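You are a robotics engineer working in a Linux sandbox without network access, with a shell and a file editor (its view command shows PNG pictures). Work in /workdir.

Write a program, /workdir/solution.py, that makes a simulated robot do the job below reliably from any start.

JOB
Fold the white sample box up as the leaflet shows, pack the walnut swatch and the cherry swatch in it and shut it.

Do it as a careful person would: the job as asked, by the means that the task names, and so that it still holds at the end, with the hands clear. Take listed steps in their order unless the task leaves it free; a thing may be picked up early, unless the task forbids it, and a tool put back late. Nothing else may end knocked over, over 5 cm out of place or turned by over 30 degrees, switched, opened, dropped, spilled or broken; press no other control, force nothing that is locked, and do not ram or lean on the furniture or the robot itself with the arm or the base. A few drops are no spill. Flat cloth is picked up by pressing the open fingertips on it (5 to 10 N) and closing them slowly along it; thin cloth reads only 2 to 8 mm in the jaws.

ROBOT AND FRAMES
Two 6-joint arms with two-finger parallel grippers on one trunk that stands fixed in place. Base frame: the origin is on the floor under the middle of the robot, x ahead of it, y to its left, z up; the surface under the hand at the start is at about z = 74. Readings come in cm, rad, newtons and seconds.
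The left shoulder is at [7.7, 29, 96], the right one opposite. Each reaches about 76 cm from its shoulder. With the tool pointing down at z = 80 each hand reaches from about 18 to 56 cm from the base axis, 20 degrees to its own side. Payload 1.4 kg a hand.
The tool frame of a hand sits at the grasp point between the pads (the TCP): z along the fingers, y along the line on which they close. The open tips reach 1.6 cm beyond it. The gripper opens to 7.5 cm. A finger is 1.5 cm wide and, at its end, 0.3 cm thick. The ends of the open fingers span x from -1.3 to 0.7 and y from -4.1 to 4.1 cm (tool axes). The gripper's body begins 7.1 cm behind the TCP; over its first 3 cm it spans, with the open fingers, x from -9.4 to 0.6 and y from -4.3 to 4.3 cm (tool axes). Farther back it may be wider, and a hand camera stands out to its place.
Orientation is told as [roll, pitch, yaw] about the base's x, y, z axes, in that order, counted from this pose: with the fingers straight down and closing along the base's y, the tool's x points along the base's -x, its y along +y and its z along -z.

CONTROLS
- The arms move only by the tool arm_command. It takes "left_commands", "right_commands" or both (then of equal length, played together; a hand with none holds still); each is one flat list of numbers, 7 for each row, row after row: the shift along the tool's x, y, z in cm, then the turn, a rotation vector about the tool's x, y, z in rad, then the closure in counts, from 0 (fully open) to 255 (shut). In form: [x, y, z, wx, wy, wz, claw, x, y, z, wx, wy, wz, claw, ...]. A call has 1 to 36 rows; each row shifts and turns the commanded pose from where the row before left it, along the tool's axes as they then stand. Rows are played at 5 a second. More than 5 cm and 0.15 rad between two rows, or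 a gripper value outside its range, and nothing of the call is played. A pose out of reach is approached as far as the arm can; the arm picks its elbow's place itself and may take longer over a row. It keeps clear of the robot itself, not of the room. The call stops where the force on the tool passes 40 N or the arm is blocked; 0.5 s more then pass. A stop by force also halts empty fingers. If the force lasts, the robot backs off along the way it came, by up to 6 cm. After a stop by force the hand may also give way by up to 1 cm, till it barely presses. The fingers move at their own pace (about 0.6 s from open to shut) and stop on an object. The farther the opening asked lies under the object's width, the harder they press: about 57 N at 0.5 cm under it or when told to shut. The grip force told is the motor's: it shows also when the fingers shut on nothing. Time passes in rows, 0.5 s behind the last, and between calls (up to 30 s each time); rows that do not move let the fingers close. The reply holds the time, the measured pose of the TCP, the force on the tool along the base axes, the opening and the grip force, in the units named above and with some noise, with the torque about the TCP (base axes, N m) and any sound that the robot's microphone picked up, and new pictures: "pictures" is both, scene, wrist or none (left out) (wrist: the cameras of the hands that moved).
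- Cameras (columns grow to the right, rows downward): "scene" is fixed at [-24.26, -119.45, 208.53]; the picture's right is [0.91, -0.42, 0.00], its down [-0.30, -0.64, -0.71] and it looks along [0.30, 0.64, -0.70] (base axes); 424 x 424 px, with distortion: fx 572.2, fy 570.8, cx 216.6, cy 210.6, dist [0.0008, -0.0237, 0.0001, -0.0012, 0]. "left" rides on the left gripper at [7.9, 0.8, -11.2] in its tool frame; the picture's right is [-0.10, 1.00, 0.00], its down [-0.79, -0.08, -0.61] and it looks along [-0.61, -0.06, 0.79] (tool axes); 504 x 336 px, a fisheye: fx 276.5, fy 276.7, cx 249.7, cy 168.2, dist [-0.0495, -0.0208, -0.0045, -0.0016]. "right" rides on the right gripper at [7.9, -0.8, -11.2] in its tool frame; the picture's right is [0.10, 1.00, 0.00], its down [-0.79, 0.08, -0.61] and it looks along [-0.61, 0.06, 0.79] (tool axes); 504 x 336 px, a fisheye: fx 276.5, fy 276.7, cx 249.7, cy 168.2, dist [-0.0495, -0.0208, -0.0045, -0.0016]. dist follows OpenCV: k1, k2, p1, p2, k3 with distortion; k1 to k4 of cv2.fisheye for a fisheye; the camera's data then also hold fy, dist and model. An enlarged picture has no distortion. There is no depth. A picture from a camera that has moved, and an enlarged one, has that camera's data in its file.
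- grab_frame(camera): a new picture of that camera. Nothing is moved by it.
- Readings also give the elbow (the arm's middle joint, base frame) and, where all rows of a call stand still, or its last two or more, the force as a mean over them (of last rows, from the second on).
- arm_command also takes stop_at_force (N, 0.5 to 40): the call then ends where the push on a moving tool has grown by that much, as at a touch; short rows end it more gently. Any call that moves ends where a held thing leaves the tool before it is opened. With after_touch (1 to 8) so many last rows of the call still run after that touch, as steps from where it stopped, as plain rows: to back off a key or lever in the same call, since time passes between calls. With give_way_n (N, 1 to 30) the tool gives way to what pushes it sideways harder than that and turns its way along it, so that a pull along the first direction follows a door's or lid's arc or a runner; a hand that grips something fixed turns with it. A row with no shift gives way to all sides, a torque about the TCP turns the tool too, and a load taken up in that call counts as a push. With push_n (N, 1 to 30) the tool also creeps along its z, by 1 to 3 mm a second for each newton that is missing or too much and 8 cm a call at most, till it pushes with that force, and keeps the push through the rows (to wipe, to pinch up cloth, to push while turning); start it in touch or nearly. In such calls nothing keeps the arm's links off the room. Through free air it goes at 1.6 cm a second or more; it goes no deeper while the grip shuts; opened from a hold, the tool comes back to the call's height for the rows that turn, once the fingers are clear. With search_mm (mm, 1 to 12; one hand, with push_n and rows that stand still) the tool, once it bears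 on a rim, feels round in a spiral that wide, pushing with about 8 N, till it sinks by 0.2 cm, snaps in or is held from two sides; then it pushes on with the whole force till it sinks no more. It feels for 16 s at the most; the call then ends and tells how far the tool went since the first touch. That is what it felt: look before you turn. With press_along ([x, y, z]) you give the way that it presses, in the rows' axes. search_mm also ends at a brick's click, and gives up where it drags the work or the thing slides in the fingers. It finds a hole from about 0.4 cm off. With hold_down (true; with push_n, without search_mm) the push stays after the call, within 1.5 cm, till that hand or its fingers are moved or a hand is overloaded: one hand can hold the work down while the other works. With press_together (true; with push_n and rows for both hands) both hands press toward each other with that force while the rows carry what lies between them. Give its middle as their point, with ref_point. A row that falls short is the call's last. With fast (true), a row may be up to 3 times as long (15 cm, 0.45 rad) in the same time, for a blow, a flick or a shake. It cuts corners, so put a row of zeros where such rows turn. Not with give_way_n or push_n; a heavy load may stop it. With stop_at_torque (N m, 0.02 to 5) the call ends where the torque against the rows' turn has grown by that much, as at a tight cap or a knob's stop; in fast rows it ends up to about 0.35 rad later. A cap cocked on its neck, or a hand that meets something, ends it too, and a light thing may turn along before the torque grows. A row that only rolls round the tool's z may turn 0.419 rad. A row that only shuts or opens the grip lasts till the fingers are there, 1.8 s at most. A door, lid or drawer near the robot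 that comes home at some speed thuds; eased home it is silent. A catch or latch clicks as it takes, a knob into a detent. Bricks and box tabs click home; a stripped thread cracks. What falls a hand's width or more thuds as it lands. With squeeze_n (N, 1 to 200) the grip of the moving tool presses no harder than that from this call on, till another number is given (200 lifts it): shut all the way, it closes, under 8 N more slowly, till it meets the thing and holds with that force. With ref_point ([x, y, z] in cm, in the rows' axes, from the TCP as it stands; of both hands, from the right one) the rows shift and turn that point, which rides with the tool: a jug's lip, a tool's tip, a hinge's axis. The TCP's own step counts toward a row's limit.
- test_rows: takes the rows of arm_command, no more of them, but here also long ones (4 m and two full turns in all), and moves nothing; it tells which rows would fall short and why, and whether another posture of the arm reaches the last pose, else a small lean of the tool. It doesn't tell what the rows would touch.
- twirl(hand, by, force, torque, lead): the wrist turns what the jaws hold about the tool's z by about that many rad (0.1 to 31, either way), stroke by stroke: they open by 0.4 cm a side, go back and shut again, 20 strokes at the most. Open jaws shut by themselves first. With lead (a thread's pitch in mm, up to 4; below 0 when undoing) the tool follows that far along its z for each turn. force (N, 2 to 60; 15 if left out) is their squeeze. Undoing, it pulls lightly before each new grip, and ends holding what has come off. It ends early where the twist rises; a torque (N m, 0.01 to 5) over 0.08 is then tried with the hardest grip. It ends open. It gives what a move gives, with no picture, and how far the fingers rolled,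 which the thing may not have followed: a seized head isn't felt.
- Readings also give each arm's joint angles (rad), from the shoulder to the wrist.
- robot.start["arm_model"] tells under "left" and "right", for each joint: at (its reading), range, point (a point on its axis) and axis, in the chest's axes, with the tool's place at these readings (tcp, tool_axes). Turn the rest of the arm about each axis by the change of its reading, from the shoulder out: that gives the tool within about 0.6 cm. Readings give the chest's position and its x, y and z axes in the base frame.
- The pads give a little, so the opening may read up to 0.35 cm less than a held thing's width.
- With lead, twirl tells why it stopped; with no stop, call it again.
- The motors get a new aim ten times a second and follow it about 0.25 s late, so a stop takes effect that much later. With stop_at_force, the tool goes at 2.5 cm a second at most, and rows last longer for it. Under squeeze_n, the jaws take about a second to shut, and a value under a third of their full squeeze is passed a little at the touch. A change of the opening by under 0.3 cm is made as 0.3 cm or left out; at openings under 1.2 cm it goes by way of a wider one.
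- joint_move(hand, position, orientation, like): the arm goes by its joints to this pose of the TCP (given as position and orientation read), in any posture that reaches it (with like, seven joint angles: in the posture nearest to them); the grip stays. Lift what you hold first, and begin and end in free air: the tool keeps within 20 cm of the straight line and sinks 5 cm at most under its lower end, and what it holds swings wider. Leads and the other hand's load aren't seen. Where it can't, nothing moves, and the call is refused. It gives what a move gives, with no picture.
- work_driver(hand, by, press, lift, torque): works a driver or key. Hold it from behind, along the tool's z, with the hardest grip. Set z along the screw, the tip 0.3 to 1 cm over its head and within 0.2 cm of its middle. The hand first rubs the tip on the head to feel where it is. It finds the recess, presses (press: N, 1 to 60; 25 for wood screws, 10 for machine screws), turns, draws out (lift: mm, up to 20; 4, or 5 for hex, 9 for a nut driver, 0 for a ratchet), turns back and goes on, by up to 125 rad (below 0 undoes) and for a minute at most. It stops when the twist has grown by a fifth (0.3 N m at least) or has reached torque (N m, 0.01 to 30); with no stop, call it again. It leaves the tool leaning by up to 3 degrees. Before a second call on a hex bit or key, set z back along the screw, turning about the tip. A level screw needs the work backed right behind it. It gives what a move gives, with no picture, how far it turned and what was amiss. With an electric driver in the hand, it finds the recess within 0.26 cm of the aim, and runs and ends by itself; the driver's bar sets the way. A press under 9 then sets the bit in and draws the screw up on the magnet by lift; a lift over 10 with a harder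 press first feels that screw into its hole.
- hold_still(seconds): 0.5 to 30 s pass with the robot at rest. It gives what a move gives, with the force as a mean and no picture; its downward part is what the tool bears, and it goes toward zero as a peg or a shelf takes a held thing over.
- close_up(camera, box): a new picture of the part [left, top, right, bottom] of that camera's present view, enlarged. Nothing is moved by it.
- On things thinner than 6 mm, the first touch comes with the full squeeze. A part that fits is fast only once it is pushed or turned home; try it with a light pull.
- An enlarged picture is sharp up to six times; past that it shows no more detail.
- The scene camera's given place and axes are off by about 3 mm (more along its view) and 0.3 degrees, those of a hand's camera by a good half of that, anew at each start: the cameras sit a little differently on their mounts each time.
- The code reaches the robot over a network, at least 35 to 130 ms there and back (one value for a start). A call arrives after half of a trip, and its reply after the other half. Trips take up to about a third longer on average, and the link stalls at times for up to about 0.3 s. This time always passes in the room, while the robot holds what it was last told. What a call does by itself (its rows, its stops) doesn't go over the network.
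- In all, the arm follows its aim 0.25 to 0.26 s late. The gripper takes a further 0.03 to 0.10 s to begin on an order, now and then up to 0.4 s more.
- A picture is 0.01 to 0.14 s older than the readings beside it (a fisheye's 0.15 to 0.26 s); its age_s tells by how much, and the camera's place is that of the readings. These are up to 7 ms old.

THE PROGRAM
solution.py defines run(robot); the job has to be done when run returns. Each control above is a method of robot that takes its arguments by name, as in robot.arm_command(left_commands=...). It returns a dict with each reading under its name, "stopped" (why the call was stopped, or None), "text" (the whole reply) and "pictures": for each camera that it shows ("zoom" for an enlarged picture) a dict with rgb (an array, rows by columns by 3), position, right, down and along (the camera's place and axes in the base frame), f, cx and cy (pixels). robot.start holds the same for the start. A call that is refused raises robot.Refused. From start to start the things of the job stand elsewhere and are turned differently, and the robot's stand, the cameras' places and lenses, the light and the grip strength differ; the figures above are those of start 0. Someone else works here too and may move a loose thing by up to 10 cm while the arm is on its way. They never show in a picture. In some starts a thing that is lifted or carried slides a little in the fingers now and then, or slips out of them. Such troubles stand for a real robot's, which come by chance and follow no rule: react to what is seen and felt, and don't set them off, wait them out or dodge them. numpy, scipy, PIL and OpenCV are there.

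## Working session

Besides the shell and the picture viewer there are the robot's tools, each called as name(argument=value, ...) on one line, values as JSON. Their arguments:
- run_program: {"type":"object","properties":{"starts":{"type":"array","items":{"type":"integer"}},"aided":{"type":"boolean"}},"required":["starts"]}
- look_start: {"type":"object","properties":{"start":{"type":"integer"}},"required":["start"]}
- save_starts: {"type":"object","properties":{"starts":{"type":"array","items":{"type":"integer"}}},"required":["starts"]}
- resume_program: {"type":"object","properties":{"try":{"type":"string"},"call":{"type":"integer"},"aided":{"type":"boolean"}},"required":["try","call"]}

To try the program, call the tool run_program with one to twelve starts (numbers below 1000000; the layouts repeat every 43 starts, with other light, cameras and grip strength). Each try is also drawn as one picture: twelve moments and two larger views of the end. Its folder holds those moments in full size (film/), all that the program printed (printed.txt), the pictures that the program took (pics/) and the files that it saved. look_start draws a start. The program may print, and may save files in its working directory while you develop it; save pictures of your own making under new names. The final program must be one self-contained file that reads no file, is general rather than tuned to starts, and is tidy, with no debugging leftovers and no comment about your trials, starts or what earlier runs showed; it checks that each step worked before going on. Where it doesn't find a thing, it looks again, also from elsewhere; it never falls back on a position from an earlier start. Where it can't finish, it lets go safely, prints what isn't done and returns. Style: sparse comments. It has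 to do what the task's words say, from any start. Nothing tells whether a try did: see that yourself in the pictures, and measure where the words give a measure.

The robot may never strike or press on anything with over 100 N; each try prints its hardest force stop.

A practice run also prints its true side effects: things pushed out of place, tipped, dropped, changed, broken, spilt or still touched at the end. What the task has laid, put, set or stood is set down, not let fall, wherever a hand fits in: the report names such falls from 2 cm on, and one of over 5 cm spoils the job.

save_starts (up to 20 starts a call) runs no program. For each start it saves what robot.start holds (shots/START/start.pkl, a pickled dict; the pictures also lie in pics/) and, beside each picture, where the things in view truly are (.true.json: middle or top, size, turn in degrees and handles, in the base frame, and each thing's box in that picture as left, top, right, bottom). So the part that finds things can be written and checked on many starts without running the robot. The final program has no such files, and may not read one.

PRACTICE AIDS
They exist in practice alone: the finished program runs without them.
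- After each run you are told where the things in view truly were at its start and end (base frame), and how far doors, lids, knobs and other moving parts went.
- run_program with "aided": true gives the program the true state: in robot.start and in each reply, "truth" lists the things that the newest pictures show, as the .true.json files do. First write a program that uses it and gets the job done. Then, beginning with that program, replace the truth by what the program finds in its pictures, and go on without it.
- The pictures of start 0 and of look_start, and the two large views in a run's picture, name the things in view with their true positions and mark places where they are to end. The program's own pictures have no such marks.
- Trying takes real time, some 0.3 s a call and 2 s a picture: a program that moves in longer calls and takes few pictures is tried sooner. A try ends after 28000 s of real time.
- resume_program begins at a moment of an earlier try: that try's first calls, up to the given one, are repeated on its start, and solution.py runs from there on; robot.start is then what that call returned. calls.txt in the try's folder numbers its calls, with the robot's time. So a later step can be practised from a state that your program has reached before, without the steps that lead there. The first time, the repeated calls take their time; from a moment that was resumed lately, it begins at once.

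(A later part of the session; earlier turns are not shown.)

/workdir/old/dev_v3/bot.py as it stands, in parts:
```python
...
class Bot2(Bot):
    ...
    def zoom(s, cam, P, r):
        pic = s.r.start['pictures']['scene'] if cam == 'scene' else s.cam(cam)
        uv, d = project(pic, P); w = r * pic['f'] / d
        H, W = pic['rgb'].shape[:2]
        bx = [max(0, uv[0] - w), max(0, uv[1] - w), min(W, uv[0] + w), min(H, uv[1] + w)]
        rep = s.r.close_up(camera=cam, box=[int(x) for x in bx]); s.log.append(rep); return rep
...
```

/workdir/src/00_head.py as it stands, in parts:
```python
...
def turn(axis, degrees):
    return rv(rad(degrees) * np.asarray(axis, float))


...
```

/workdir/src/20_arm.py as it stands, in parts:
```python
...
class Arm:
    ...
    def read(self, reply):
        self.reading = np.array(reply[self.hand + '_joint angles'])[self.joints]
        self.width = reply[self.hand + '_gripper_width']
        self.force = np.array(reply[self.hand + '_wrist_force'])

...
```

```bash
cd /workdir; python3 - <<'E'
import cv2, glob, numpy as np, json
def mont(ps, out, cols=4, w=400):
    ims=[]
    for p in ps:
        im=cv2.imread(p); im=cv2.resize(im,(w,w)); cv2.putText(im,p.split('/')[-1][:3],(5,20),0,0.7,(0,0,255),2); ims.append(im)
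    while len(ims)%cols: ims.append(ims[0]*0)
    cv2.imwrite(out,np.vstack([np.hstack(ims[i:i+cols]) for i in range(0,len(ims),cols)]))
ps=sorted(glob.glob('runs/084_start135/pics/*zoom.png'))
mont(ps[-12:],'view/a.png',4,330)
ps=sorted(glob.glob('runs/084_start138/pics/*zoom.png'))
print([p.split('/')[-1][:-9] for p in ps])
E
grep -v arm_command runs/084_start138/calls.txt | awk '{printf "%s@%s ", $1,$2}' | cut -c1-2500
```

```text
['002', '004', '008', '012', '015', '030', '033', '045', '046', '050', '061', '062', '065', '070', '097', '098', '102', '109', '112', '117', '121', '129', '130', '133', '137', '165', '166', '169', '173', '192', '193', '195', '199', '218', '219', '221', '226', '235', '241', '246', '249', '254', '273', '274', '276', '280', '301', '302', '305', '306', '308', '309', '311', '312', '314', '315', '317', '324', '345', '346', '348', '352', '379', '380', '384', '402', '403', '406', '415', '417', '421', '426', '430', '435', '437', '448', '449', '452', '456', '485', '486', '488', '489', '493', '497', '520', '521', '525', '533', '534', '537', '541', '562', '563', '565', '571', '579', '581', '585', '591', '593', '597', '602', '604', '608', '614', '617', '625', '626', '628', '632', '655', '656', '658', '659', '661', '662', '664', '665', '667', '668', '671', '675', '683', '685', '689', '695', '697', '701', '706', '709', '714', '720', '723', '727', '754', '755', '759', '764', '786', '787', '790', '796', '818', '819', '821', '826', '832', '834', '838', '843', '846', '850', '871', '872', '875', '879', '902', '903', '906', '911', '934', '935', '938', '944', '966', '967']
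2@2.3 4@4.8 7@14.1 10@19.9 12@37.4 25@53.5 27@56.8 37@78.6 38@78.8 41@88.9 49@109.5 50@109.6 52@116.0 56@123.8 80@152.3 81@152.5 84@163.8 90@170.9 92@177.4 97@183.1 100@191.3 107@207.7 108@207.8 110@213.7 114@219.2 140@249.0 141@249.2 143@255.0 147@261.0 164@285.5 165@285.7 167@291.0 171@296.2 188@321.4 189@321.5 191@327.9 195@333.8 204@345.3 206@350.3 208@355.2 209@355.3 214@360.8 217@369.0 221@376.4 239@401.9 240@402.1 242@405.8 246@412.5 266@440.1 267@440.3 269@444.1 270@444.2 272@448.4 273@448.6 275@452.0 276@452.2 278@455.6 279@455.7 281@460.4 287@468.8 307@494.4 308@494.5 310@499.7 314@505.6 337@539.7 339@542.3 340@542.4 341@542.6 344@551.6 362@577.5 363@577.7 365@605.5 374@617.3 376@623.8 380@630.0 385@635.7 388@646.1 393@651.4 395@662.2 405@682.8 406@683.0 409@695.2 413@701.4 435@725.9 438@729.9 441@738.6 442@738.7 444@743.2 445@743.4 448@755.8 452@761.9 475@787.6 476@787.8 479@797.5 487@815.2 488@815.3 491@826.2 495@832.8 515@858.6 516@858.8 518@878.1 523@885.6 531@895.1 533@897.0 537@900.7 543@907.3 545@909.0 549@912.4 554@917.9 556@919.5 560@922.9 565@928.0 568@935.5 576@956.6 577@956.8 579@963.3 583@969.4 605@997.4 606@997.5 608@1004.8 609@1004.9 611@1008.5 612@1008.6 614@1012.4 615@1012.5 617@1015.7 618@1015.8 620@1040.2 624@1046.8 632@1056.1 634@1058.9 638@1062.7 644@1069.3 646@1075.0 650@1079.0 655@1084.3 658@1089.7 662@1095.7 668@1102.0 671@1112.2 675@1119.2 702@1151.4 703@1151.6 706@1163.1 711@1171.0 733@1198.6 734@1198.8 737@1210.7 742@1218.7 764@1246.6 765@1246.8 767@1281.9 771@1288.8 777@1296.1 779@1300.1 783@1305.3 788@1310.6 791@1320.8 795@1326.7 816@1350.3 817@1350.4 819@1355.1 823@1361.2 846@1388.5 847@1388.6 850@1399.8 855@1406.9 877@1433.6 878@1433.7 881@1444.7 887@1452.8 909@1477.3 910@1477.5 
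```

View /workdir/view/a.png

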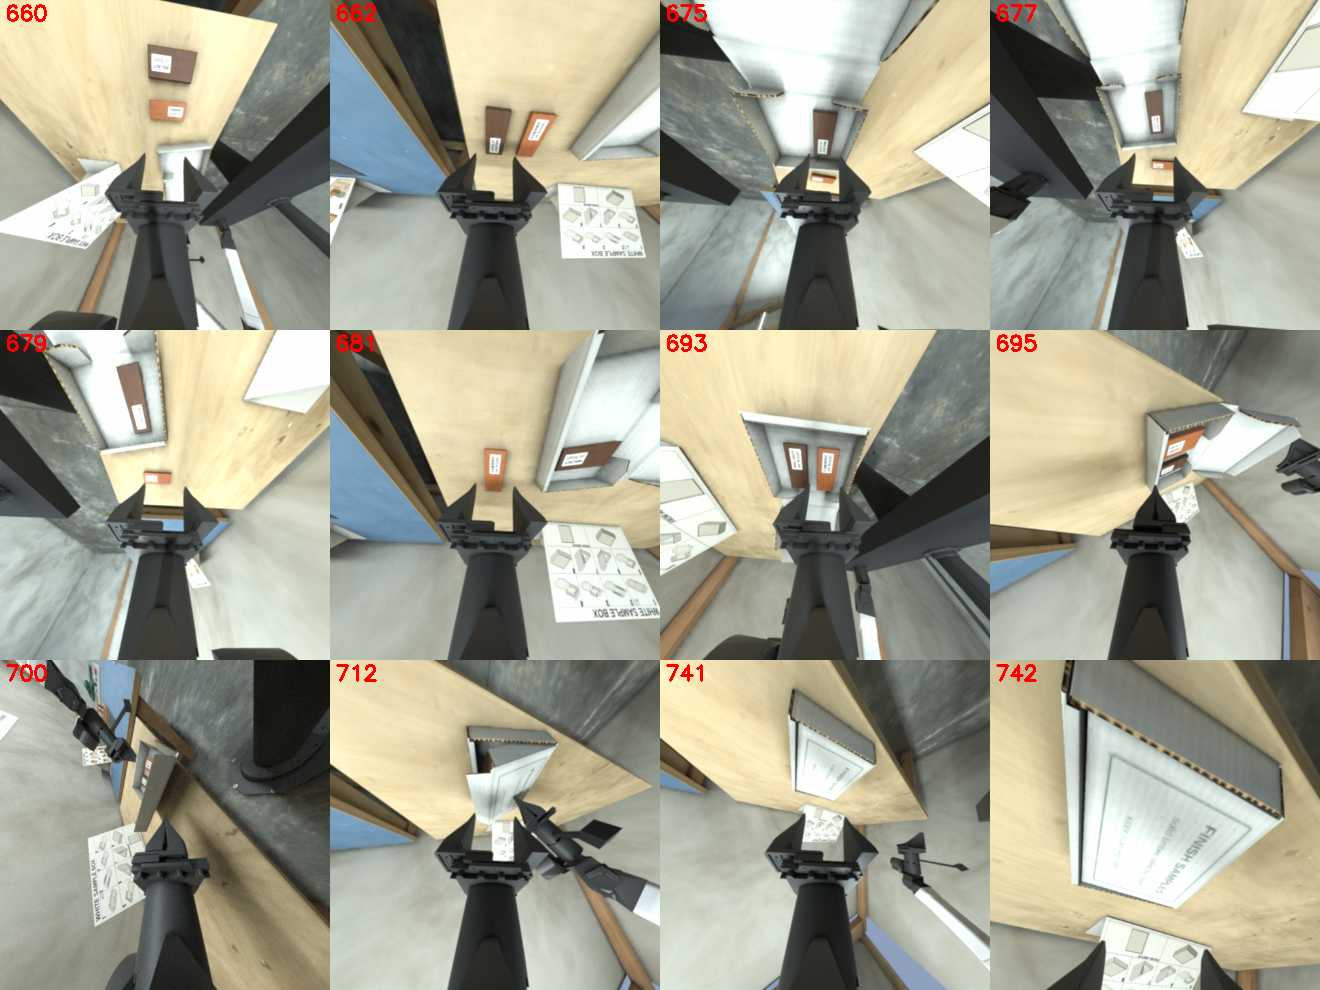

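```bash
cd /workdir; cat > dev/mont.py <<'E'
import cv2, glob, numpy as np, sys
run, out, w, cols = sys.argv[1], sys.argv[2], int(sys.argv[3]), int(sys.argv[4])
ims=[]
for n in sys.argv[5:]:
    im=cv2.imread('runs/%s/pics/%s_zoom.png'%(run,n)); im=cv2.resize(im,(w,w)); cv2.putText(im,n,(5,20),0,0.7,(0,0,255),2); ims.append(im)
while len(ims)%cols: ims.append(ims[0]*0)
cv2.imwrite(out,np.vstack([np.hstack(ims[i:i+cols]) for i in range(0,len(ims),cols)]))
E
python3 - 084_start138 view/a.png 330 4 563 626 656 659 662 665 668 755 787 819 872 903 935 967 938 944 < dev/mont.py; sed -n 570,620p runs/084_start138/calls.txt | awk '{printf "%s@%s%s ", $1,$2,substr($4,1,1)}'
```

```text
570@938.4a 571@944.8a 572@946.5a 573@949.0a 574@952.7a 575@956.5a 576@956.6c 577@956.8c 578@963.2a 579@963.3c 580@964.4a 581@966.0a 582@969.3a 583@969.4c 584@970.5a 585@971.3a 586@972.3a 587@973.1a 588@974.5a 589@975.8a 590@977.1a 591@977.9a 592@978.8a 593@979.6a 594@980.6a 595@981.4a 596@982.2a 597@983.0a 598@983.9a 599@984.7a 600@985.5a 601@987.7a 602@989.3a 603@995.5a 604@997.3a 605@997.4c 606@997.5c 607@1004.7a 608@1004.8c 609@1004.9c 610@1008.4a 611@1008.5c 612@1008.6c 613@1012.3a 614@1012.4c 615@1012.5c 616@1015.6a 617@1015.7c 618@1015.8c 619@1040.0a 620@1040.2c 
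```

View /workdir/view/a.png

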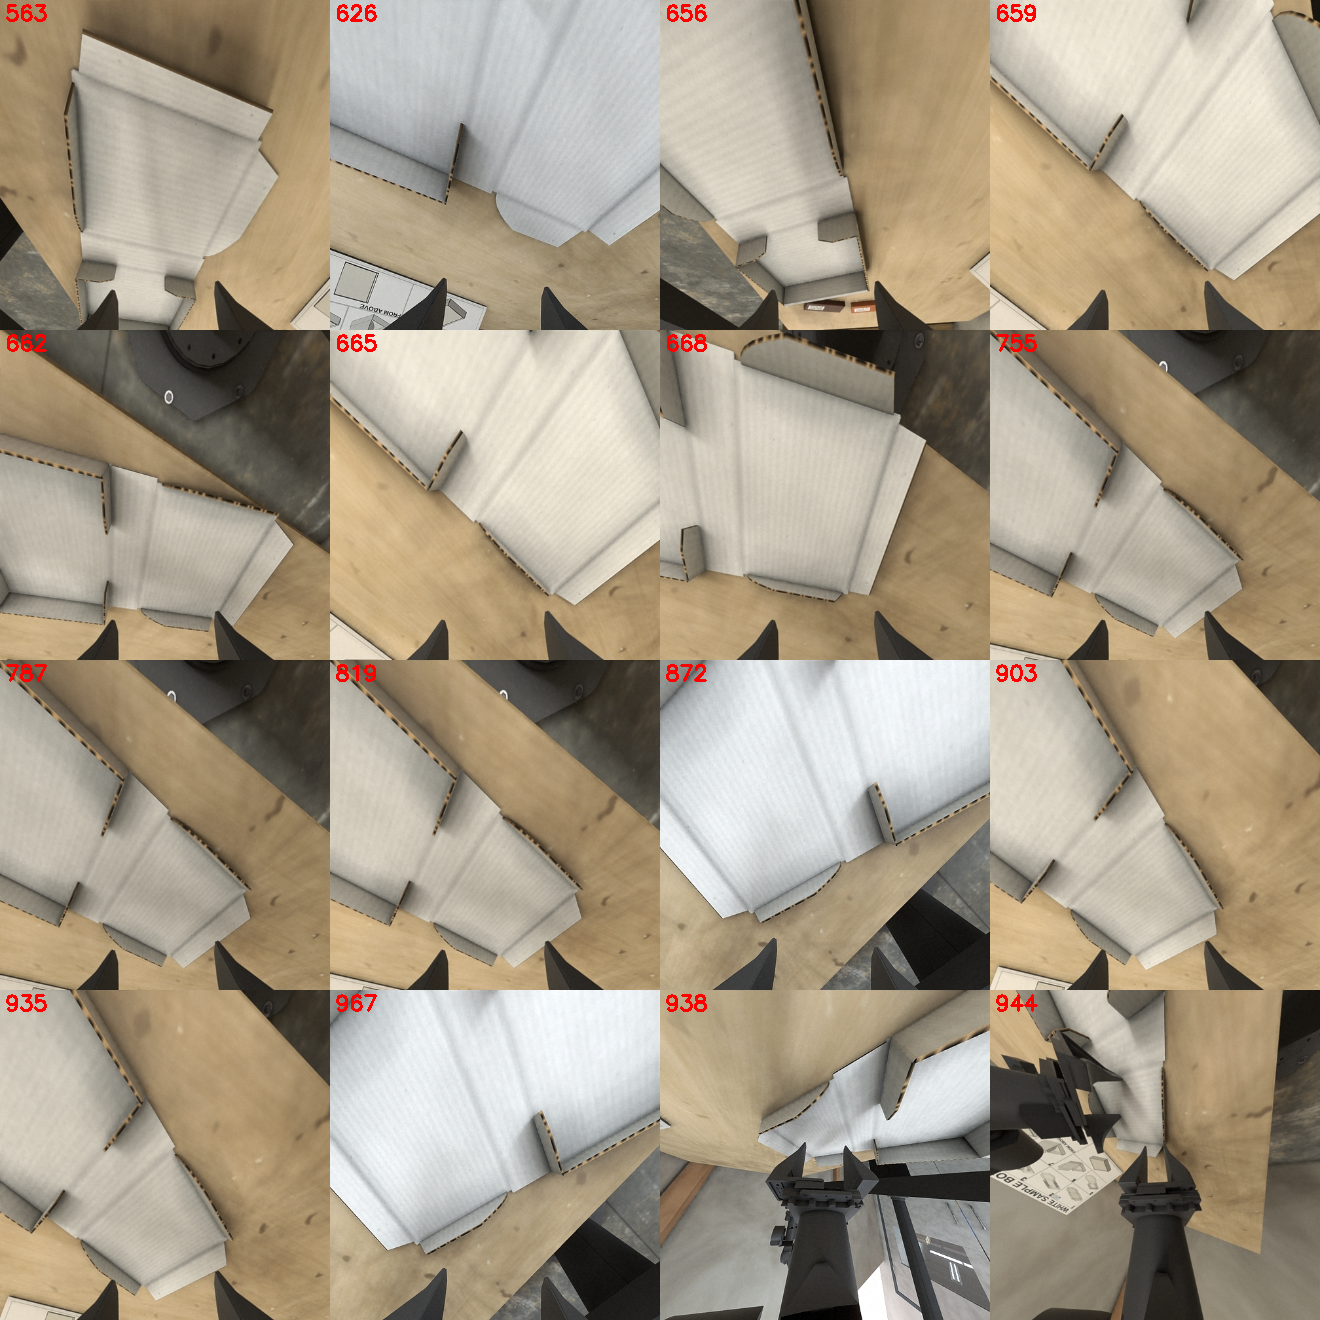

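```bash
cd /workdir; cat runs/084_start138/pics/944_zoom.json; echo; cat dev/env.py; cat src/50_plan.py
```

```text
{"position": [31.59, 4.47, 91.96], "right": [-0.7441, 0.5071, -0.4349], "down": [0.1957, 0.7879, 0.5839], "along": [0.6388, 0.3493, -0.6855], "f": 117.5, "cx": 251.8, "cy": 251.8, "age_s": 0.217}
import glob, json
for f in sorted(glob.glob('/workdir/src/[0-8]*.py')) + ['/workdir/dev/dbg.py']: exec(compile(open(f).read(), f, 'exec'))
from mont import mont
def loadpic(png):
    d=json.load(open(png[:-4]+'.json')); d={k:(np.array(v) if isinstance(v,list) else v) for k,v in d.items()}
    d['rgb']=cv2.imread(png)[...,::-1].copy(); return d
def truths(s):
    d=json.load(open(glob.glob(f'/workdir/shots/{s}/pics/*scene.true.json')[0])); d=d if isinstance(d,list) else d['things']
    return {t['name']:t for t in d}
def unfish(pic, f=117.):
    K=np.array([[pic['f'],0,pic['cx']],[0,pic['fy'],pic['cy']],[0,0,1.]]); P=np.array([[f,0,252],[0,f,252],[0,0,1.]])
    m=cv2.fisheye.initUndistortRectifyMap(K,np.array(pic['dist'],float),np.eye(3),P,(504,504),cv2.CV_32FC1)
    return dict(pic,rgb=cv2.remap(pic['rgb'],*m,cv2.INTER_LINEAR),f=f,cx=252,cy=252)
# Planning

BARE, FAIR, GOOD, AMPLE = 0.1, 0.45, 1.1, 1.5  # merits of a plan, about its least clearance
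OUTLINE = CORNERS + [42, 44, 49, 50, 53, 54, 55, 57]
FEET = [('base', u, v) for u in (-8, 8) for v in (-7, 7)] + [('lid', u, v) for u in (-6, 6) for v in (15, 25)]


def card_room(steps, shapes, touched):
    """Clearance of the hand from the table and from the raised panels; its fingers may meet the touched ones."""
    balls = hand_at(steps.tcp, steps.R, steps.width)
    room = (balls[..., 2] - balls[..., 3] - shapes[0].t[0, 2])[..., HAND[:, 2] < -2].min((1, 2)) * 2
    for k, shape in shapes.items():
        here, flat = balls[:, k % balls.shape[1]], shape.flat()
        room = np.minimum(room, np.minimum(shape.gap(here[:, ~FINGERS], flat),
                                           shape.gap(here[:, FINGERS], flat + list(touched)) + 0.5))
    return room


def apart(worker, helpers, firm):
    """Gap between a working arm and each helping one; a rough pass leaves the likeliest for a fine one."""
    rough = ball_gap(helpers[0][:, OUTLINE], worker[0, 1::3][:, OUTLINE].reshape(-1, 4))
    near, gaps = np.argsort(-np.minimum(rough - 1.5, firm) - 0.01 * rough)[:20], np.full(len(rough), -1.0)
    gaps[near] = np.min([ball_gap(b[near], a[::-2].reshape(-1, 4)) for a, b in zip(worker, helpers)], 0) - 0.8
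    return gaps


class Task:
    """The ways of doing one stroke. stroke(shape, *option) gives its steps and the creases' angles at each.

    The other hand does the helper's task meanwhile, and comes nearest at that task's step numbered nearest.
    """

    def __init__(self, shape, stroke, options, touched=(), liking=lambda *option: 0, helper=None, nearest=0):
        self.stroke, self.options, self.helper, self.nearest = stroke, list(options), helper, nearest
        strokes = [stroke(shape, *option) for option in self.options]
        shapes = {k: shape.folded(folds) for k, (_, folds) in enumerate(strokes[0]) if folds is not None}
        self.steps = Step(*(np.array([[step[i] for step, _ in s] for s in strokes], float) for i in range(6)))
        self.room = card_room(self.steps, shapes, touched)
        self.liking = np.array([liking(*option) for option in self.options], float)
        if helper:
            room = card_room(Step(*(a[:, :1] for a in helper.steps)), shapes, ())
            helper.room = np.minimum(helper.room, room)

    def way(self, shape, option):
        return [step for step, _ in self.stroke(shape, *option)]


Plan = namedtuple('Plan', 'merit arm option help')


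class Planner(Cell):

    def rate(self, arm, task, R=np.eye(3), t=ZERO):
        """The ways that this arm can take, their merits, and its balls as they stand and as they are commanded."""
        good = np.flatnonzero(task.room > 0)
        steps = Step(*(a[good] for a in task.steps)).moved(R, t)
        q, aim = arm.solve(steps)
        merit = np.minimum(task.room[good], 10 * np.minimum(arm.margin(q), arm.margin(aim)).min(1) - 0.3)
        good, q, aim, width, merit = (a[merit > 0] for a in (good, q, aim, steps.width, merit))
        (p, R), (to, To) = arm.fk(q)[:2], arm.fk(aim)[:2]
        twist = np.arccos(np.minimum((np.sum(R * To, (2, 3)) - 1) / 2, 1))
        strain = np.maximum(norm(to - p, axis=2) / 11.5, twist / 0.35)
        balls = np.stack([arm.balls(q, width), arm.balls(aim, width)])
        room = [8 * (1 - strain), own_gap(balls).min(0) - 0.5]
        room += [block_gap(balls[0], *block) - 0.3 for block in self.things.values()]
        return good, np.minimum(np.min(room, (0, 2), initial=AMPLE), merit), balls

    def plan(self, task, R=np.eye(3), t=ZERO, least=0, enough=np.inf):
        """The best way to do a task, were the box first moved by (R, t)."""
        best, score, helper = Plan(-1, None, None, None), -np.inf, task.helper
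        for arm in self.arms.values():
            good, merit, balls = self.rate(arm, task, R, t)
            if helper and merit.max(initial=0) > least:
                ways, firm, bodies = self.rate(self.other(arm), helper, R, t)
                if not len(ways):
                    continue
            for i in np.argsort(-worth(merit, task.liking[good]))[:16]:
                value, liking, option = merit[i], task.liking[good[i]], None
                if value > least and worth(value, liking) > score and helper:
                    both = np.minimum(firm, apart(balls[:, i], bodies[:, :, helper.nearest], firm))
                    j = np.argmax(worth(both, helper.liking[ways]))
                    value, option = min(value, both[j]), helper.options[ways[j]]
                if value > least and worth(value, liking) > score:
                    best, score = Plan(value, arm, task.options[good[i]], option), worth(value, liking)
                if best.merit > enough:
                    return best
        return best

    def stands(self, shape, R, t):
        """Room that the box would have on the table, were it moved by (R, t)."""
        feet = np.array([shape.at(*foot) for foot in FEET if foot[0] in shape.flat()]) @ R.T + t
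        rim = with_radii(shape.edge(RIM, 0 * RIM)[0] @ R.T + t, 0)
        blocks = [PLATFORM, TRUNK] + [block for thing, block in self.things.items() if thing not in self.contents]
        return min(self.inland(feet).min(), *(block_gap(rim, *block) for block in blocks))

    def ease(self, tasks, least, R=np.eye(3), t=ZERO, enough=GOOD):
        """The merit of the hardest of these tasks, or 0 if it is below least."""
        for task in tasks:
            enough = min(enough, self.plan(task, R, t, least, enough).merit)
            if enough < least:
                return 0
        return enough

    def sure_ease(self, tasks, least, centre, way, angle):
        """As ease, for a move of the box that may end a little off."""
        merit = self.ease(tasks, least, *motion(centre, way, angle))
        for x, y, slip in ((1, 1, -3.5), (1, -1, 3.5), (-1, 1, 3.5), (-1, -1, -3.5)):
            if merit > max(least, 0.35):
                merit = 0.35 + self.ease(tasks, max(least - 0.35, BARE), *motion(centre, way + [x, y, 0], angle + slip),
                                         merit - 0.35)
        return merit * (merit > least)

    def course(self, way, angle):
        """Moves from where the box is, the last one given, between which it can be slid straight; None if there are none."""
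        shape, goal = self.box.shape(), np.array([*way[:2], angle])
        least = min(self.stands(shape, np.eye(3), ZERO) - 0.3, 0.8)

        def free(a, b):
            return all(self.stands(shape, *motion(shape.t[0], move * [1, 1, 0], move[2])) > least
                       for move in np.linspace(a, b, 3 + int(norm((b - a) * [1, 1, 0.3]) / 3))[1:-1])

        if free(ZERO, goal):
            return [goal]
        for via in sorted(product((0, 0.5, 1), repeat=3), key=np.std):
            if free(via * goal, via * goal) and free(ZERO, via * goal) and free(via * goal, goal):
                return [via * goal, goal]

    def moves(self, notch, step, reach, room):
        """Shifts and turns that take the box to where it has room, with their costs, the smallest first."""
        shape, (*_, yaw) = self.box.shape(), self.box.pose
        turns = (np.arange(-45, 76, notch) - yaw + 180) % 360 - 180 if 'lid' in shape.flat() else [0]
        moves = [(np.array([x, y, self.table]) - shape.t[0], angle)
                 for x, y, angle in product(np.arange(25., 50, step), np.arange(-reach, reach + 1, 4.), turns)]
        for cost, way, angle in sorted(((norm(w) / 25 + abs(a) / 50, w, a) for w, a in moves), key=lambda move: move[0]):
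            if not settled(way, angle) and self.stands(shape, *motion(shape.t[0], way, angle)) > room:
                yield cost, way, angle

    def best_move(self, lines):
        """The name of a line of tasks and the course of a small move of the box that brings it well within reach,
        and other lines too if it can."""
        centre, bonus = self.box.shape().t[0], 0.5 * (len(lines) > 1)
        best, score, ease = (next(iter(lines)), []), -np.inf, 0
        for grid, name in product(((15, 2, 22, 1.5), (7.5, 1, 30, 0.6)), lines):
            for cost, way, angle in self.moves(*grid):
                if bonus - cost < score:
                    break
                merit = self.sure_ease(lines[name], max(BARE, GOOD + (score + cost - bonus) / 2.5), centre, way, angle)
                if merit and (course := self.course(way, angle)):
                    more = any(self.ease(lines[other], 0.7, *motion(centre, way, angle), 0.7) for other in lines if other != name)
                    if (value := 2.5 * (merit - GOOD) - cost + bonus * more) > score:
                        best, score, ease = (name, course), value, merit
            if ease > FAIR:
                break
        return best


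def settled(way, angle):
    return norm(way) < 1 and abs(angle) < 3.5


def worth(merit, liking):
    return merit + liking + 3 * np.minimum(merit - 0.6, 0)


def motion(centre, way, angle):
    R = turn(Z, angle)
    return R, centre + way - R @ centre
```

```bash
cd /workdir; cat src/40_cell.py; sed -n 1,100p src/10_blank.py
```

```text
# Moving and looking

TABLE = 74.0
WIDE, NARROW = [20, 0, 484, 335], [90, 0, 410, 20]  # parts of a hand camera's picture


class Cell:
    """The robot with what it knows of the table."""

    def __init__(self, robot):
        self.robot, self.reply = robot, robot.start
        self.arms = {hand: Arm(robot.start, hand) for hand in HANDS}
        self.box = Tracker(TABLE)
        self.things, self.swatches, self.contents, self.top, self.view = {}, [], {}, None, None
        self.clicks, self.doubts = 0, []
        self.random = np.random.default_rng(0)

    @property
    def table(self):
        return self.box.x[2]

    def inland(self, points):
        """How far points lie within the table's edges; under the robot these cannot be seen."""
        start, _, _, out = self.top
        return (dot(start, out) - np.maximum(points[..., :2], [20, -np.inf]) @ out.T).min(-1)

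    def shapes(self):
        """The box as it is believed to be, and as it may be instead."""
        shape = self.box.shape()
        return [shape] + [other for other in map(shape.folded, self.doubts) if other.differs(shape)]

    def other(self, arm):
        return self.arms['right' if arm.hand == 'left' else 'left']

    def take(self, reply):
        self.reply = reply
        self.clicks += sum(line.count('click') for line in reply['text'].splitlines() if line.startswith('heard'))
        for arm in self.arms.values():
            arm.read(reply)

    def rows(self, arm, path, pace):
        """Rows, with the aim after each, for a path of (joint angles, opening or None)."""
        rows, aim, (p, R), claw = [], arm.aim, arm.aim_pose, arm.claw
        for goal, width in path:
            goal, start, first = goal - arm.offset, aim, claw
            last = claw if width is None else 255 * np.clip(1 - width / OPEN, 0, 1)
            ends = [arm.fk(start + f * (goal - start))[:2] for f in np.linspace(0, 1, 5)]
            length = max(max(norm(b[0] - a[0]) / pace, norm(rvec(a[1].T @ b[1])) / min(0.13, pace / 20))
                         for a, b in zip(ends, ends[1:]))
            n = max(1, int(np.ceil(4 * length)))
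            for f in np.arange(1, n + 1) / n:
                aim, claw = start + f * (goal - start), first + f * (last - first)
                to, To = arm.fk(aim)[:2]
                rows.append(([*R.T @ (to - p), *rvec(R.T @ To), round(claw)], aim, (to, To)))
                p, R = to, To
        return rows

    def play(self, paths, pace=4.0, wait=0, touch=False, **options):
        """Move the arms along their paths together; False if the robot stopped on the way. They go on if card has
        only slipped from between the fingers, and once more, slowly, if a touch that was meant came too hard."""
        rows = {arm: self.rows(arm, path, pace) for arm, path in paths.items()}
        n = max(map(len, rows.values())) + wait
        for r in rows.values():
            r += [([0] * 6 + r[-1][0][6:], *r[-1][1:])] * (n - len(r))
        for i in range(0, n, 36):
            commands = {a.hand + '_commands': [float(x) for row in r[i:i + 36] for x in row[0]] for a, r in rows.items()}
            self.take(self.robot.arm_command(**commands, **options))
            for arm, r in rows.items():
                row, arm.aim, arm.aim_pose = r[i:i + 36][-1]
                arm.claw = row[6]
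            if self.reply['stopped'] or 'out of reach' in self.reply['text']:
                stop = re.search(r'row (\d+).*(left the tool|passed its limit)', self.reply['text'])
                holds = {arm: [(arm.aim + arm.offset, None)] for arm in self.arms.values() if arm.holding and arm not in rows}
                for arm in self.arms.values() if self.reply['stopped'] else rows:
                    arm.aim, arm.aim_pose, arm.adrift = arm.reading, read_pose(self.reply, arm.hand), True
                slipped = stop and stop[2] == 'left the tool'
                if not (slipped or stop and touch) or any(len(arm.load) for arm in rows):
                    return False
                if holds and not self.play(holds, pace=1.2, touch=True):
                    return False
                rest = {arm: [(aim + arm.offset, OPEN * (1 - row[6] / 255)) for row, aim, _ in r[i + int(stop[1]) - 1:]]
                        for arm, r in rows.items()}
                return self.play(rest, pace if slipped else 1, touch=touch and slipped, **options)
        return True

    def move(self, paths, **options):
        if not self.play(paths, **options):
            raise Trouble('an arm was stopped')

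    def resume(self, arm):
        """After a stop the commanded pose is not known exactly; a joint move in free air sets it anew."""
        p, R = arm.aim_pose
        if arm.adrift or norm(p - read_pose(self.reply, arm.hand)[0]) > 3:
            angles = Rotation.from_matrix(R @ down()).as_euler('xyz')
            with suppress(self.robot.Refused):
                self.take(self.robot.joint_move(hand=arm.hand, position=p.tolist(), orientation=angles.tolist(),
                                                like=list(self.reply[arm.hand + '_joint angles'])))
                arm.adrift = False

    def grip(self, arm, width, wait=2, **options):
        self.move({arm: [(arm.aim + arm.offset, width)]}, wait=wait, **options)

    def room(self, arm, q, width=None, other=None):
        """Clearance of an arm from the robot itself and from the things that stay where they are."""
        balls = arm.balls(q, width)
        gaps = [own_gap(balls), *(block_gap(balls, *block) for block in self.things.values())]
        return np.min(gaps + ([] if other is None else [ball_gap(balls, other)]), 0) - 0.5

    def other_balls(self, arm):
        other = self.other(arm)
        return np.vstack([other.balls(other.q), other.balls(other.aim + other.offset)])

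    def route(self, arm, goal, width, caution):
        """A path in joint space whose clearance grows away from its ends by caution cm a rad, or None."""
        shapes, other, start = self.shapes(), self.other_balls(arm), arm.aim + arm.offset

        def gap(q):
            balls = np.vstack([arm.balls(q, w) for w in {round(arm.width), round(width)}])
            return min(self.room(arm, q, max(width, arm.width), other) + 1, *(shape.gap(balls) for shape in shapes),
                       (balls[:, 2] - balls[:, 3]).min() - self.table)

        ends = [(q, gap(q) - 0.2, min(arm.margin(q) - 0.001, 0.05)) for q in (start, goal)]

        def slack(q):
            if arm.margin(q) < min(m for _, _, m in ends):
                return -1
            return gap(q) - min(2.0, *(g + caution * norm(q - end) for end, g, _ in ends))

        def free(a, b):
            length, gone = norm((b - a) * [55, 55, 45, 28, 24, 12]) + 1e-6, 0
            while gone < length:
                s = slack(a + (b - a) * gone / length)
                if s < 0:
                    return False
                gone += max(0.7, s + 0.7)
            return slack(b) >= 0

        def raised(q, height):
            p, R = arm.fk(q)[:2]
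            return arm.ik(p + height * Z, R)

        if free(start, goal):
            return [goal]
        trees = [[(start, None)], [(goal, None)]]
        seeds = [(k, raised(q, h)) for h in (4, 8, 14) for k, q in enumerate((start, goal))]
        for i in range(250):
            k, q = seeds[i] if i < len(seeds) else (i % 2, None)
            if q is None:
                q = start + self.random.random() * (goal - start) + self.random.normal(0, 0.15 + i / 600, 6)
            near = min(trees[k], key=lambda n: norm(n[0] - q))
            if not free(near[0], q):
                continue
            trees[k].append((q, near))
            across = min(trees[1 - k], key=lambda n: norm(n[0] - q))
            if free(q, across[0]):
                halves = [[], []]
                for half, node in ((halves[k], trees[k][-1]), (halves[1 - k], across)):
                    while node:
                        half.append(node[0])
                        node = node[1]
                path, short = halves[0][::-1] + halves[1], []
                while len(path) > 1:
                    j = next(j for j in range(len(path) - 1, 0, -1) if j == 1 or free(path[0], path[j]))
                    path = path[j:]
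                    short.append(path[0])
                return short
        return None

    def travel(self, arm, goal, width=None, wait=1):
        for caution in (4, 1.5, 0):
            if path := self.route(arm, goal, arm.width if width is None else width, caution):
                break
        else:
            raise Trouble(f'no free way for the {arm.hand} arm')
        self.move({arm: [(q, width) for q in path]}, wait=wait)
        self.resume(arm)
        arm.sag = 0

    def snap(self, arm, box=WIDE):
        other = self.other(arm)
        picture = self.robot.close_up(camera=arm.hand, box=box)['pictures']['zoom']
        view = View(picture, other.balls(other.q)[len(HAND):])
        p, R = read_pose(self.reply, arm.hand)
        view.arm, view.q, view.mount = arm, arm.q - arm.offset, (R.T @ (view.eye - p), R.T @ view.M)
        self.box.place(view, self.box.x)
        return view

    def adopt(self, box):
        self.box = box
        for swatch, place in self.contents.items():
            swatch.pose = box.pose + turn(Z, box.pose[2]) @ place
            self.things[swatch] = swatch.block
        for arm in self.arms.values():
            own = box.x[box.own(arm)]
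            arm.offset = own[:6] + own[6:12]


# The blank

CARD = 0.3


def mirrored(half):
    return half + [(-u, v) for u, v in half[::-1]]


def blank_panels():
    """name: parent, a point of the crease, the way the panel lies from it, its convex outlines."""
    tabs = [[(s * 3.9, -18.18), (s * 7.0, -18.18), (s * 7.2, -17.88), (s * 3.7, -17.88)] for s in (1, -1)]
    panels = {
        'base': (None, (0, 0), (1, 0), [mirrored([(9.65, -8.16), (9.65, 8.17)])]),
        'front': ('base', (0, -8.16), (0, -1), [mirrored([(9.8, -12.86), (9.8, -8.16)])]),
        'top': ('front', (0, -12.86), (0, -1), [mirrored([(9.45, -13.54), (9.45, -12.86)])]),
        'inner': ('top', (0, -13.54), (0, -1), [mirrored([(9.25, -17.88), (9.45, -13.54)])] + tabs),
        'back': ('base', (0, 8.17), (0, 1), [mirrored([(9.65, 8.17), (9.65, 12.87)])]),
        'lid': ('back', (0, 12.87), (0, 1), [mirrored([(9.2, 12.87), (9.2, 28.13)])]),
        'tuck': ('lid', (0, 28.13), (0, 1), [mirrored([(8.7, 28.13), (7.5, 32.0)])])}
    for s, at in ((1, 'far '), (-1, 'near ')):
        for name, parent, crease, way, shape in (
                ('side', 'base', (9.65, 0), (s, 0), [(9.65, -7.82), (14.37, -7.82), (14.37, 7.82), (9.65, 7.82)]),
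                ('front ear', at + 'side', (0, -7.82), (0, -1),
                 [(10.03, -7.82), (10.03, -13.64), (13.22, -13.64), (14.22, -11.6), (14.22, -7.82)]),
                ('back ear', at + 'side', (0, 7.82), (0, 1),
                 [(10.03, 7.82), (14.22, 7.82), (14.22, 11.3), (13.22, 13.3), (10.03, 13.3)]),
                ('wing', 'lid', (9.2, 0), (s, 0),
                 [(9.2, 13.45), (9.95, 13.65), (10.75, 14.15), (11.5, 15.0), (12.3, 16.15), (13.1, 17.8), (13.1, 26.0),
                  (9.2, 27.45)])):
            panels[at + name] = (parent, (s * crease[0], crease[1]), way, [[(s * u, v) for u, v in shape]])
    return panels


def borders(shape):
    """Start, direction, length and outward normal of each side of a convex outline."""
    start = np.array(shape, float)
    step = np.roll(start, -1, 0) - start
    out = unit(step)[:, ::-1] * [1, -1]
    return start, unit(step), norm(step, axis=1), out * np.sign(out[0] @ (start[0] - start.mean(0)))


BLANK = blank_panels()
NAMES = list(BLANK)
PIECES = [(i, *borders(shape)) for i, name in enumerate(NAMES) for shape in BLANK[name][3]]
CREASE = np.array([[*BLANK[name][1], CARD / 2] for name in NAMES])
WAY = np.array([[*BLANK[name][2], 0.0] for name in NAMES])
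HINGE = cross(WAY, Z)
PARENT = [None] + [NAMES.index(BLANK[name][0]) for name in NAMES[1:]]


def carried():
    """[i, j] tells whether panel j swings with the crease of panel i."""
    below = np.eye(len(NAMES), dtype=bool)
    for i in range(len(NAMES) - 1, 0, -1):
        below[PARENT[i]] |= below[i]
    return below


def joined(points):
    return np.any([(points @ out.T - dot(start, out) < 0.02).all(1) for _, start, _, _, out in PIECES], 0)


def outline(step=0.4):
    """Samples along all borders: panel, point, outward normal, and whether the border is a crease."""
    rows = []
    for i, *sides in PIECES:
        for start, way, length, out in zip(*sides):
            n = max(1, int(length / step))
            points = start + ((np.arange(n) + 0.5) / n * length)[:, None] * way
            rows += [[i, *p, CARD / 2, *out, 0, crease] for p, crease in zip(points, joined(points + 0.05 * out))]
    rows = np.array(rows)
    return rows[:, 0].astype(int), rows[:, 1:4], rows[:, 4:7], rows[:, 7] > 0


def prism(i, start, way, length, out):
    """The planes that bound a piece, and which of them are cut edges."""
    cut = ~joined(start + way * length[:, None] / 2 + 0.05 * out)
    return i, np.vstack([np.pad(out, ((0, 0), (0, 1))), Z, -Z]), np.r_[dot(start, out), CARD, 0], np.r_[cut, False, False]


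CARRIED, PRISMS = carried(), [prism(*piece) for piece in PIECES]
PRISMS += [(0, np.vstack([np.eye(3), -np.eye(3)]), np.array([u + 1.8, -7.3, CARD + 0.01, 1.8 - u, 7.7, 0]), np.ones(6, bool))
           for u in (-5.45, 5.45)]  # the slots for the tabs
EDGE_PANEL, EDGE_POINT, EDGE_OUT, EDGE_JOINED = outline()
RIM, EVERY = np.flatnonzero(~EDGE_JOINED)[::3], np.ones(len(NAMES), bool)


class Shape:
    """The blank with its base at (B, c) and its creases at the given angles."""

    def __init__(self, B, c, angles):
        self.R, self.t = np.empty((len(NAMES), 3, 3)), np.empty((len(NAMES), 3))
        self.R[0], self.t[0], self.angles = B, c, angles
        for i in range(1, len(NAMES)):
            j = PARENT[i]
            self.R[i] = self.R[j] @ rv(angles[i] * HINGE[i])
            self.t[i] = self.t[j] + (self.R[j] - self.R[i]) @ CREASE[i]

    def angle(self, name):
```

```bash
cd /workdir; export OMP_NUM_THREADS=1 OPENBLAS_NUM_THREADS=1; cat > dev/q10.py <<'E'
exec(open('dev/env.py').read())
B=turn(Z,-26); c=np.array([38.4,-17.5,74.0])
for n in '537 541 628 632 723 727 759 764 790 796 846 850 875 879 906 911 938 944'.split():
    d=json.load(open(f'runs/084_start138/pics/{n}_zoom.json'))
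    M=np.array([d['right'],d['down'],d['along']]).T
    for hand,s in (('L',1),('R',-1)):
        m=np.array([[-0.10*s,1,0],[-0.79,-0.08*s,-0.61],[-0.61,-0.06*s,0.79]]).T
        R=M@np.linalg.inv(m); p=np.array(d['position'])-R@[7.9,0.8*s,-11.2]
        print(n,hand,'tip',(B.T@(p+1.6*R[:,2]-c)).round(1),'z',(B.T@R[:,2]).round(2),'y',(B.T@R[:,1]).round(2),end=' | ')
    print()
E
python3 - < dev/q10.py; python3 - 084_start138 view/a.png 440 3 727 764 796 850 879 911 668 659 662 < dev/mont.py
```

```text
537 L tip [-10.5  23.3   4.1] z [ 0.44 -0.13 -0.89] y [ 0.27  0.96 -0.  ] | 537 R tip [-10.4  23.3   4.1] z [ 0.44 -0.12 -0.89] y [0.43 0.89 0.09] | 
541 L tip [-4.1 38.2  3.7] z [ 0.06 -0.21 -0.98] y [-0.1   0.97 -0.21] | 541 R tip [-4.1 38.3  3.7] z [ 0.06 -0.21 -0.98] y [ 0.1   0.97 -0.2 ] | 
628 L tip [-12.8  17.2   3.4] z [ 0.01  0.05 -1.  ] y [ 0.27 -0.96 -0.05] | 628 R tip [-12.8  17.1   3.4] z [ 0.01  0.05 -1.  ] y [ 0.08 -0.99 -0.05] | 
632 L tip [-5.9 30.6  4.2] z [ 0.18 -0.49 -0.86] y [ 0.77  0.6  -0.18] | 632 R tip [-5.9 30.7  4.2] z [ 0.18 -0.49 -0.86] y [ 0.88  0.47 -0.08] | 
723 L tip [-5.  20.5  3.9] z [-0.42  0.17 -0.89] y [-0.16 -0.98 -0.11] | 723 R tip [-5.  20.4  3.9] z [-0.42  0.17 -0.89] y [-0.33 -0.94 -0.02] | 
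727 L tip [-16.8  24.    6.6] z [ 0.41  0.08 -0.91] y [-0.88 -0.21 -0.41] | 727 R tip [-16.9  24.    6.5] z [ 0.41  0.08 -0.91] y [-0.91 -0.01 -0.41] | 
759 L tip [-5.1 20.5  3.9] z [-0.42  0.17 -0.89] y [-0.16 -0.98 -0.11] | 759 R tip [-5.2 20.4  3.9] z [-0.42  0.17 -0.89] y [-0.33 -0.94 -0.02] | 
764 L tip [-16.6  24.1   6.6] z [ 0.42  0.08 -0.91] y [-0.88 -0.2  -0.42] | 764 R tip [-16.6  24.1   6.6] z [ 0.42  0.08 -0.91] y [-0.9  -0.   -0.42] | 
790 L tip [-5.1 20.6  3.9] z [-0.42  0.17 -0.89] y [-0.16 -0.98 -0.11] | 790 R tip [-5.1 20.5  3.9] z [-0.42  0.17 -0.89] y [-0.33 -0.94 -0.02] | 
796 L tip [-16.7  24.1   6.7] z [ 0.42  0.08 -0.9 ] y [-0.88 -0.2  -0.43] | 796 R tip [-16.7  24.1   6.6] z [ 0.42  0.08 -0.91] y [-0.9  -0.01 -0.42] | 
846 L tip [ 0.7 17.2  3.7] z [-0.37  0.27 -0.89] y [-0.4  -0.91 -0.11] | 846 R tip [ 0.7 17.2  3.7] z [-0.37  0.27 -0.89] y [-0.55 -0.83 -0.02] | 
850 L tip [-9.3 24.3  6.9] z [ 0.44 -0.02 -0.9 ] y [-0.9   0.02 -0.43] | 850 R tip [-9.3 24.3  6.8] z [ 0.44 -0.02 -0.9 ] y [-0.87  0.21 -0.43] | 
875 L tip [ 1.1 17.2  4.1] z [-0.37  0.28 -0.89] y [-0.4  -0.9  -0.11] | 875 R tip [ 1.1 17.2  4.1] z [-0.37  0.28 -0.89] y [-0.56 -0.82 -0.02] | 
879 L tip [-9.5 24.1  6.8] z [ 0.41 -0.02 -0.91] y [-0.91  0.03 -0.41] | 879 R tip [-9.5 24.1  6.7] z [ 0.41 -0.02 -0.91] y [-0.88  0.23 -0.4 ] | 
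906 L tip [ 1.2 17.4  4.1] z [-0.37  0.28 -0.89] y [-0.4  -0.9  -0.12] | 906 R tip [ 1.1 17.4  4.1] z [-0.37  0.28 -0.89] y [-0.56 -0.82 -0.03] | 
911 L tip [-9.2 24.5  6.8] z [ 0.42 -0.02 -0.91] y [-0.9   0.03 -0.42] | 911 R tip [-9.3 24.5  6.8] z [ 0.42 -0.02 -0.91] y [-0.88  0.22 -0.41] | 
938 L tip [ 1.2 17.6  4. ] z [-0.37  0.28 -0.89] y [-0.4  -0.9  -0.12] | 938 R tip [ 1.1 17.5  4. ] z [-0.37  0.28 -0.89] y [-0.56 -0.82 -0.03] | 
944 L tip [-9.2 24.4  6.8] z [ 0.44 -0.02 -0.9 ] y [-0.89  0.03 -0.43] | 944 R tip [-9.2 24.4  6.8] z [ 0.44 -0.01 -0.9 ] y [-0.87  0.23 -0.43] | 
```

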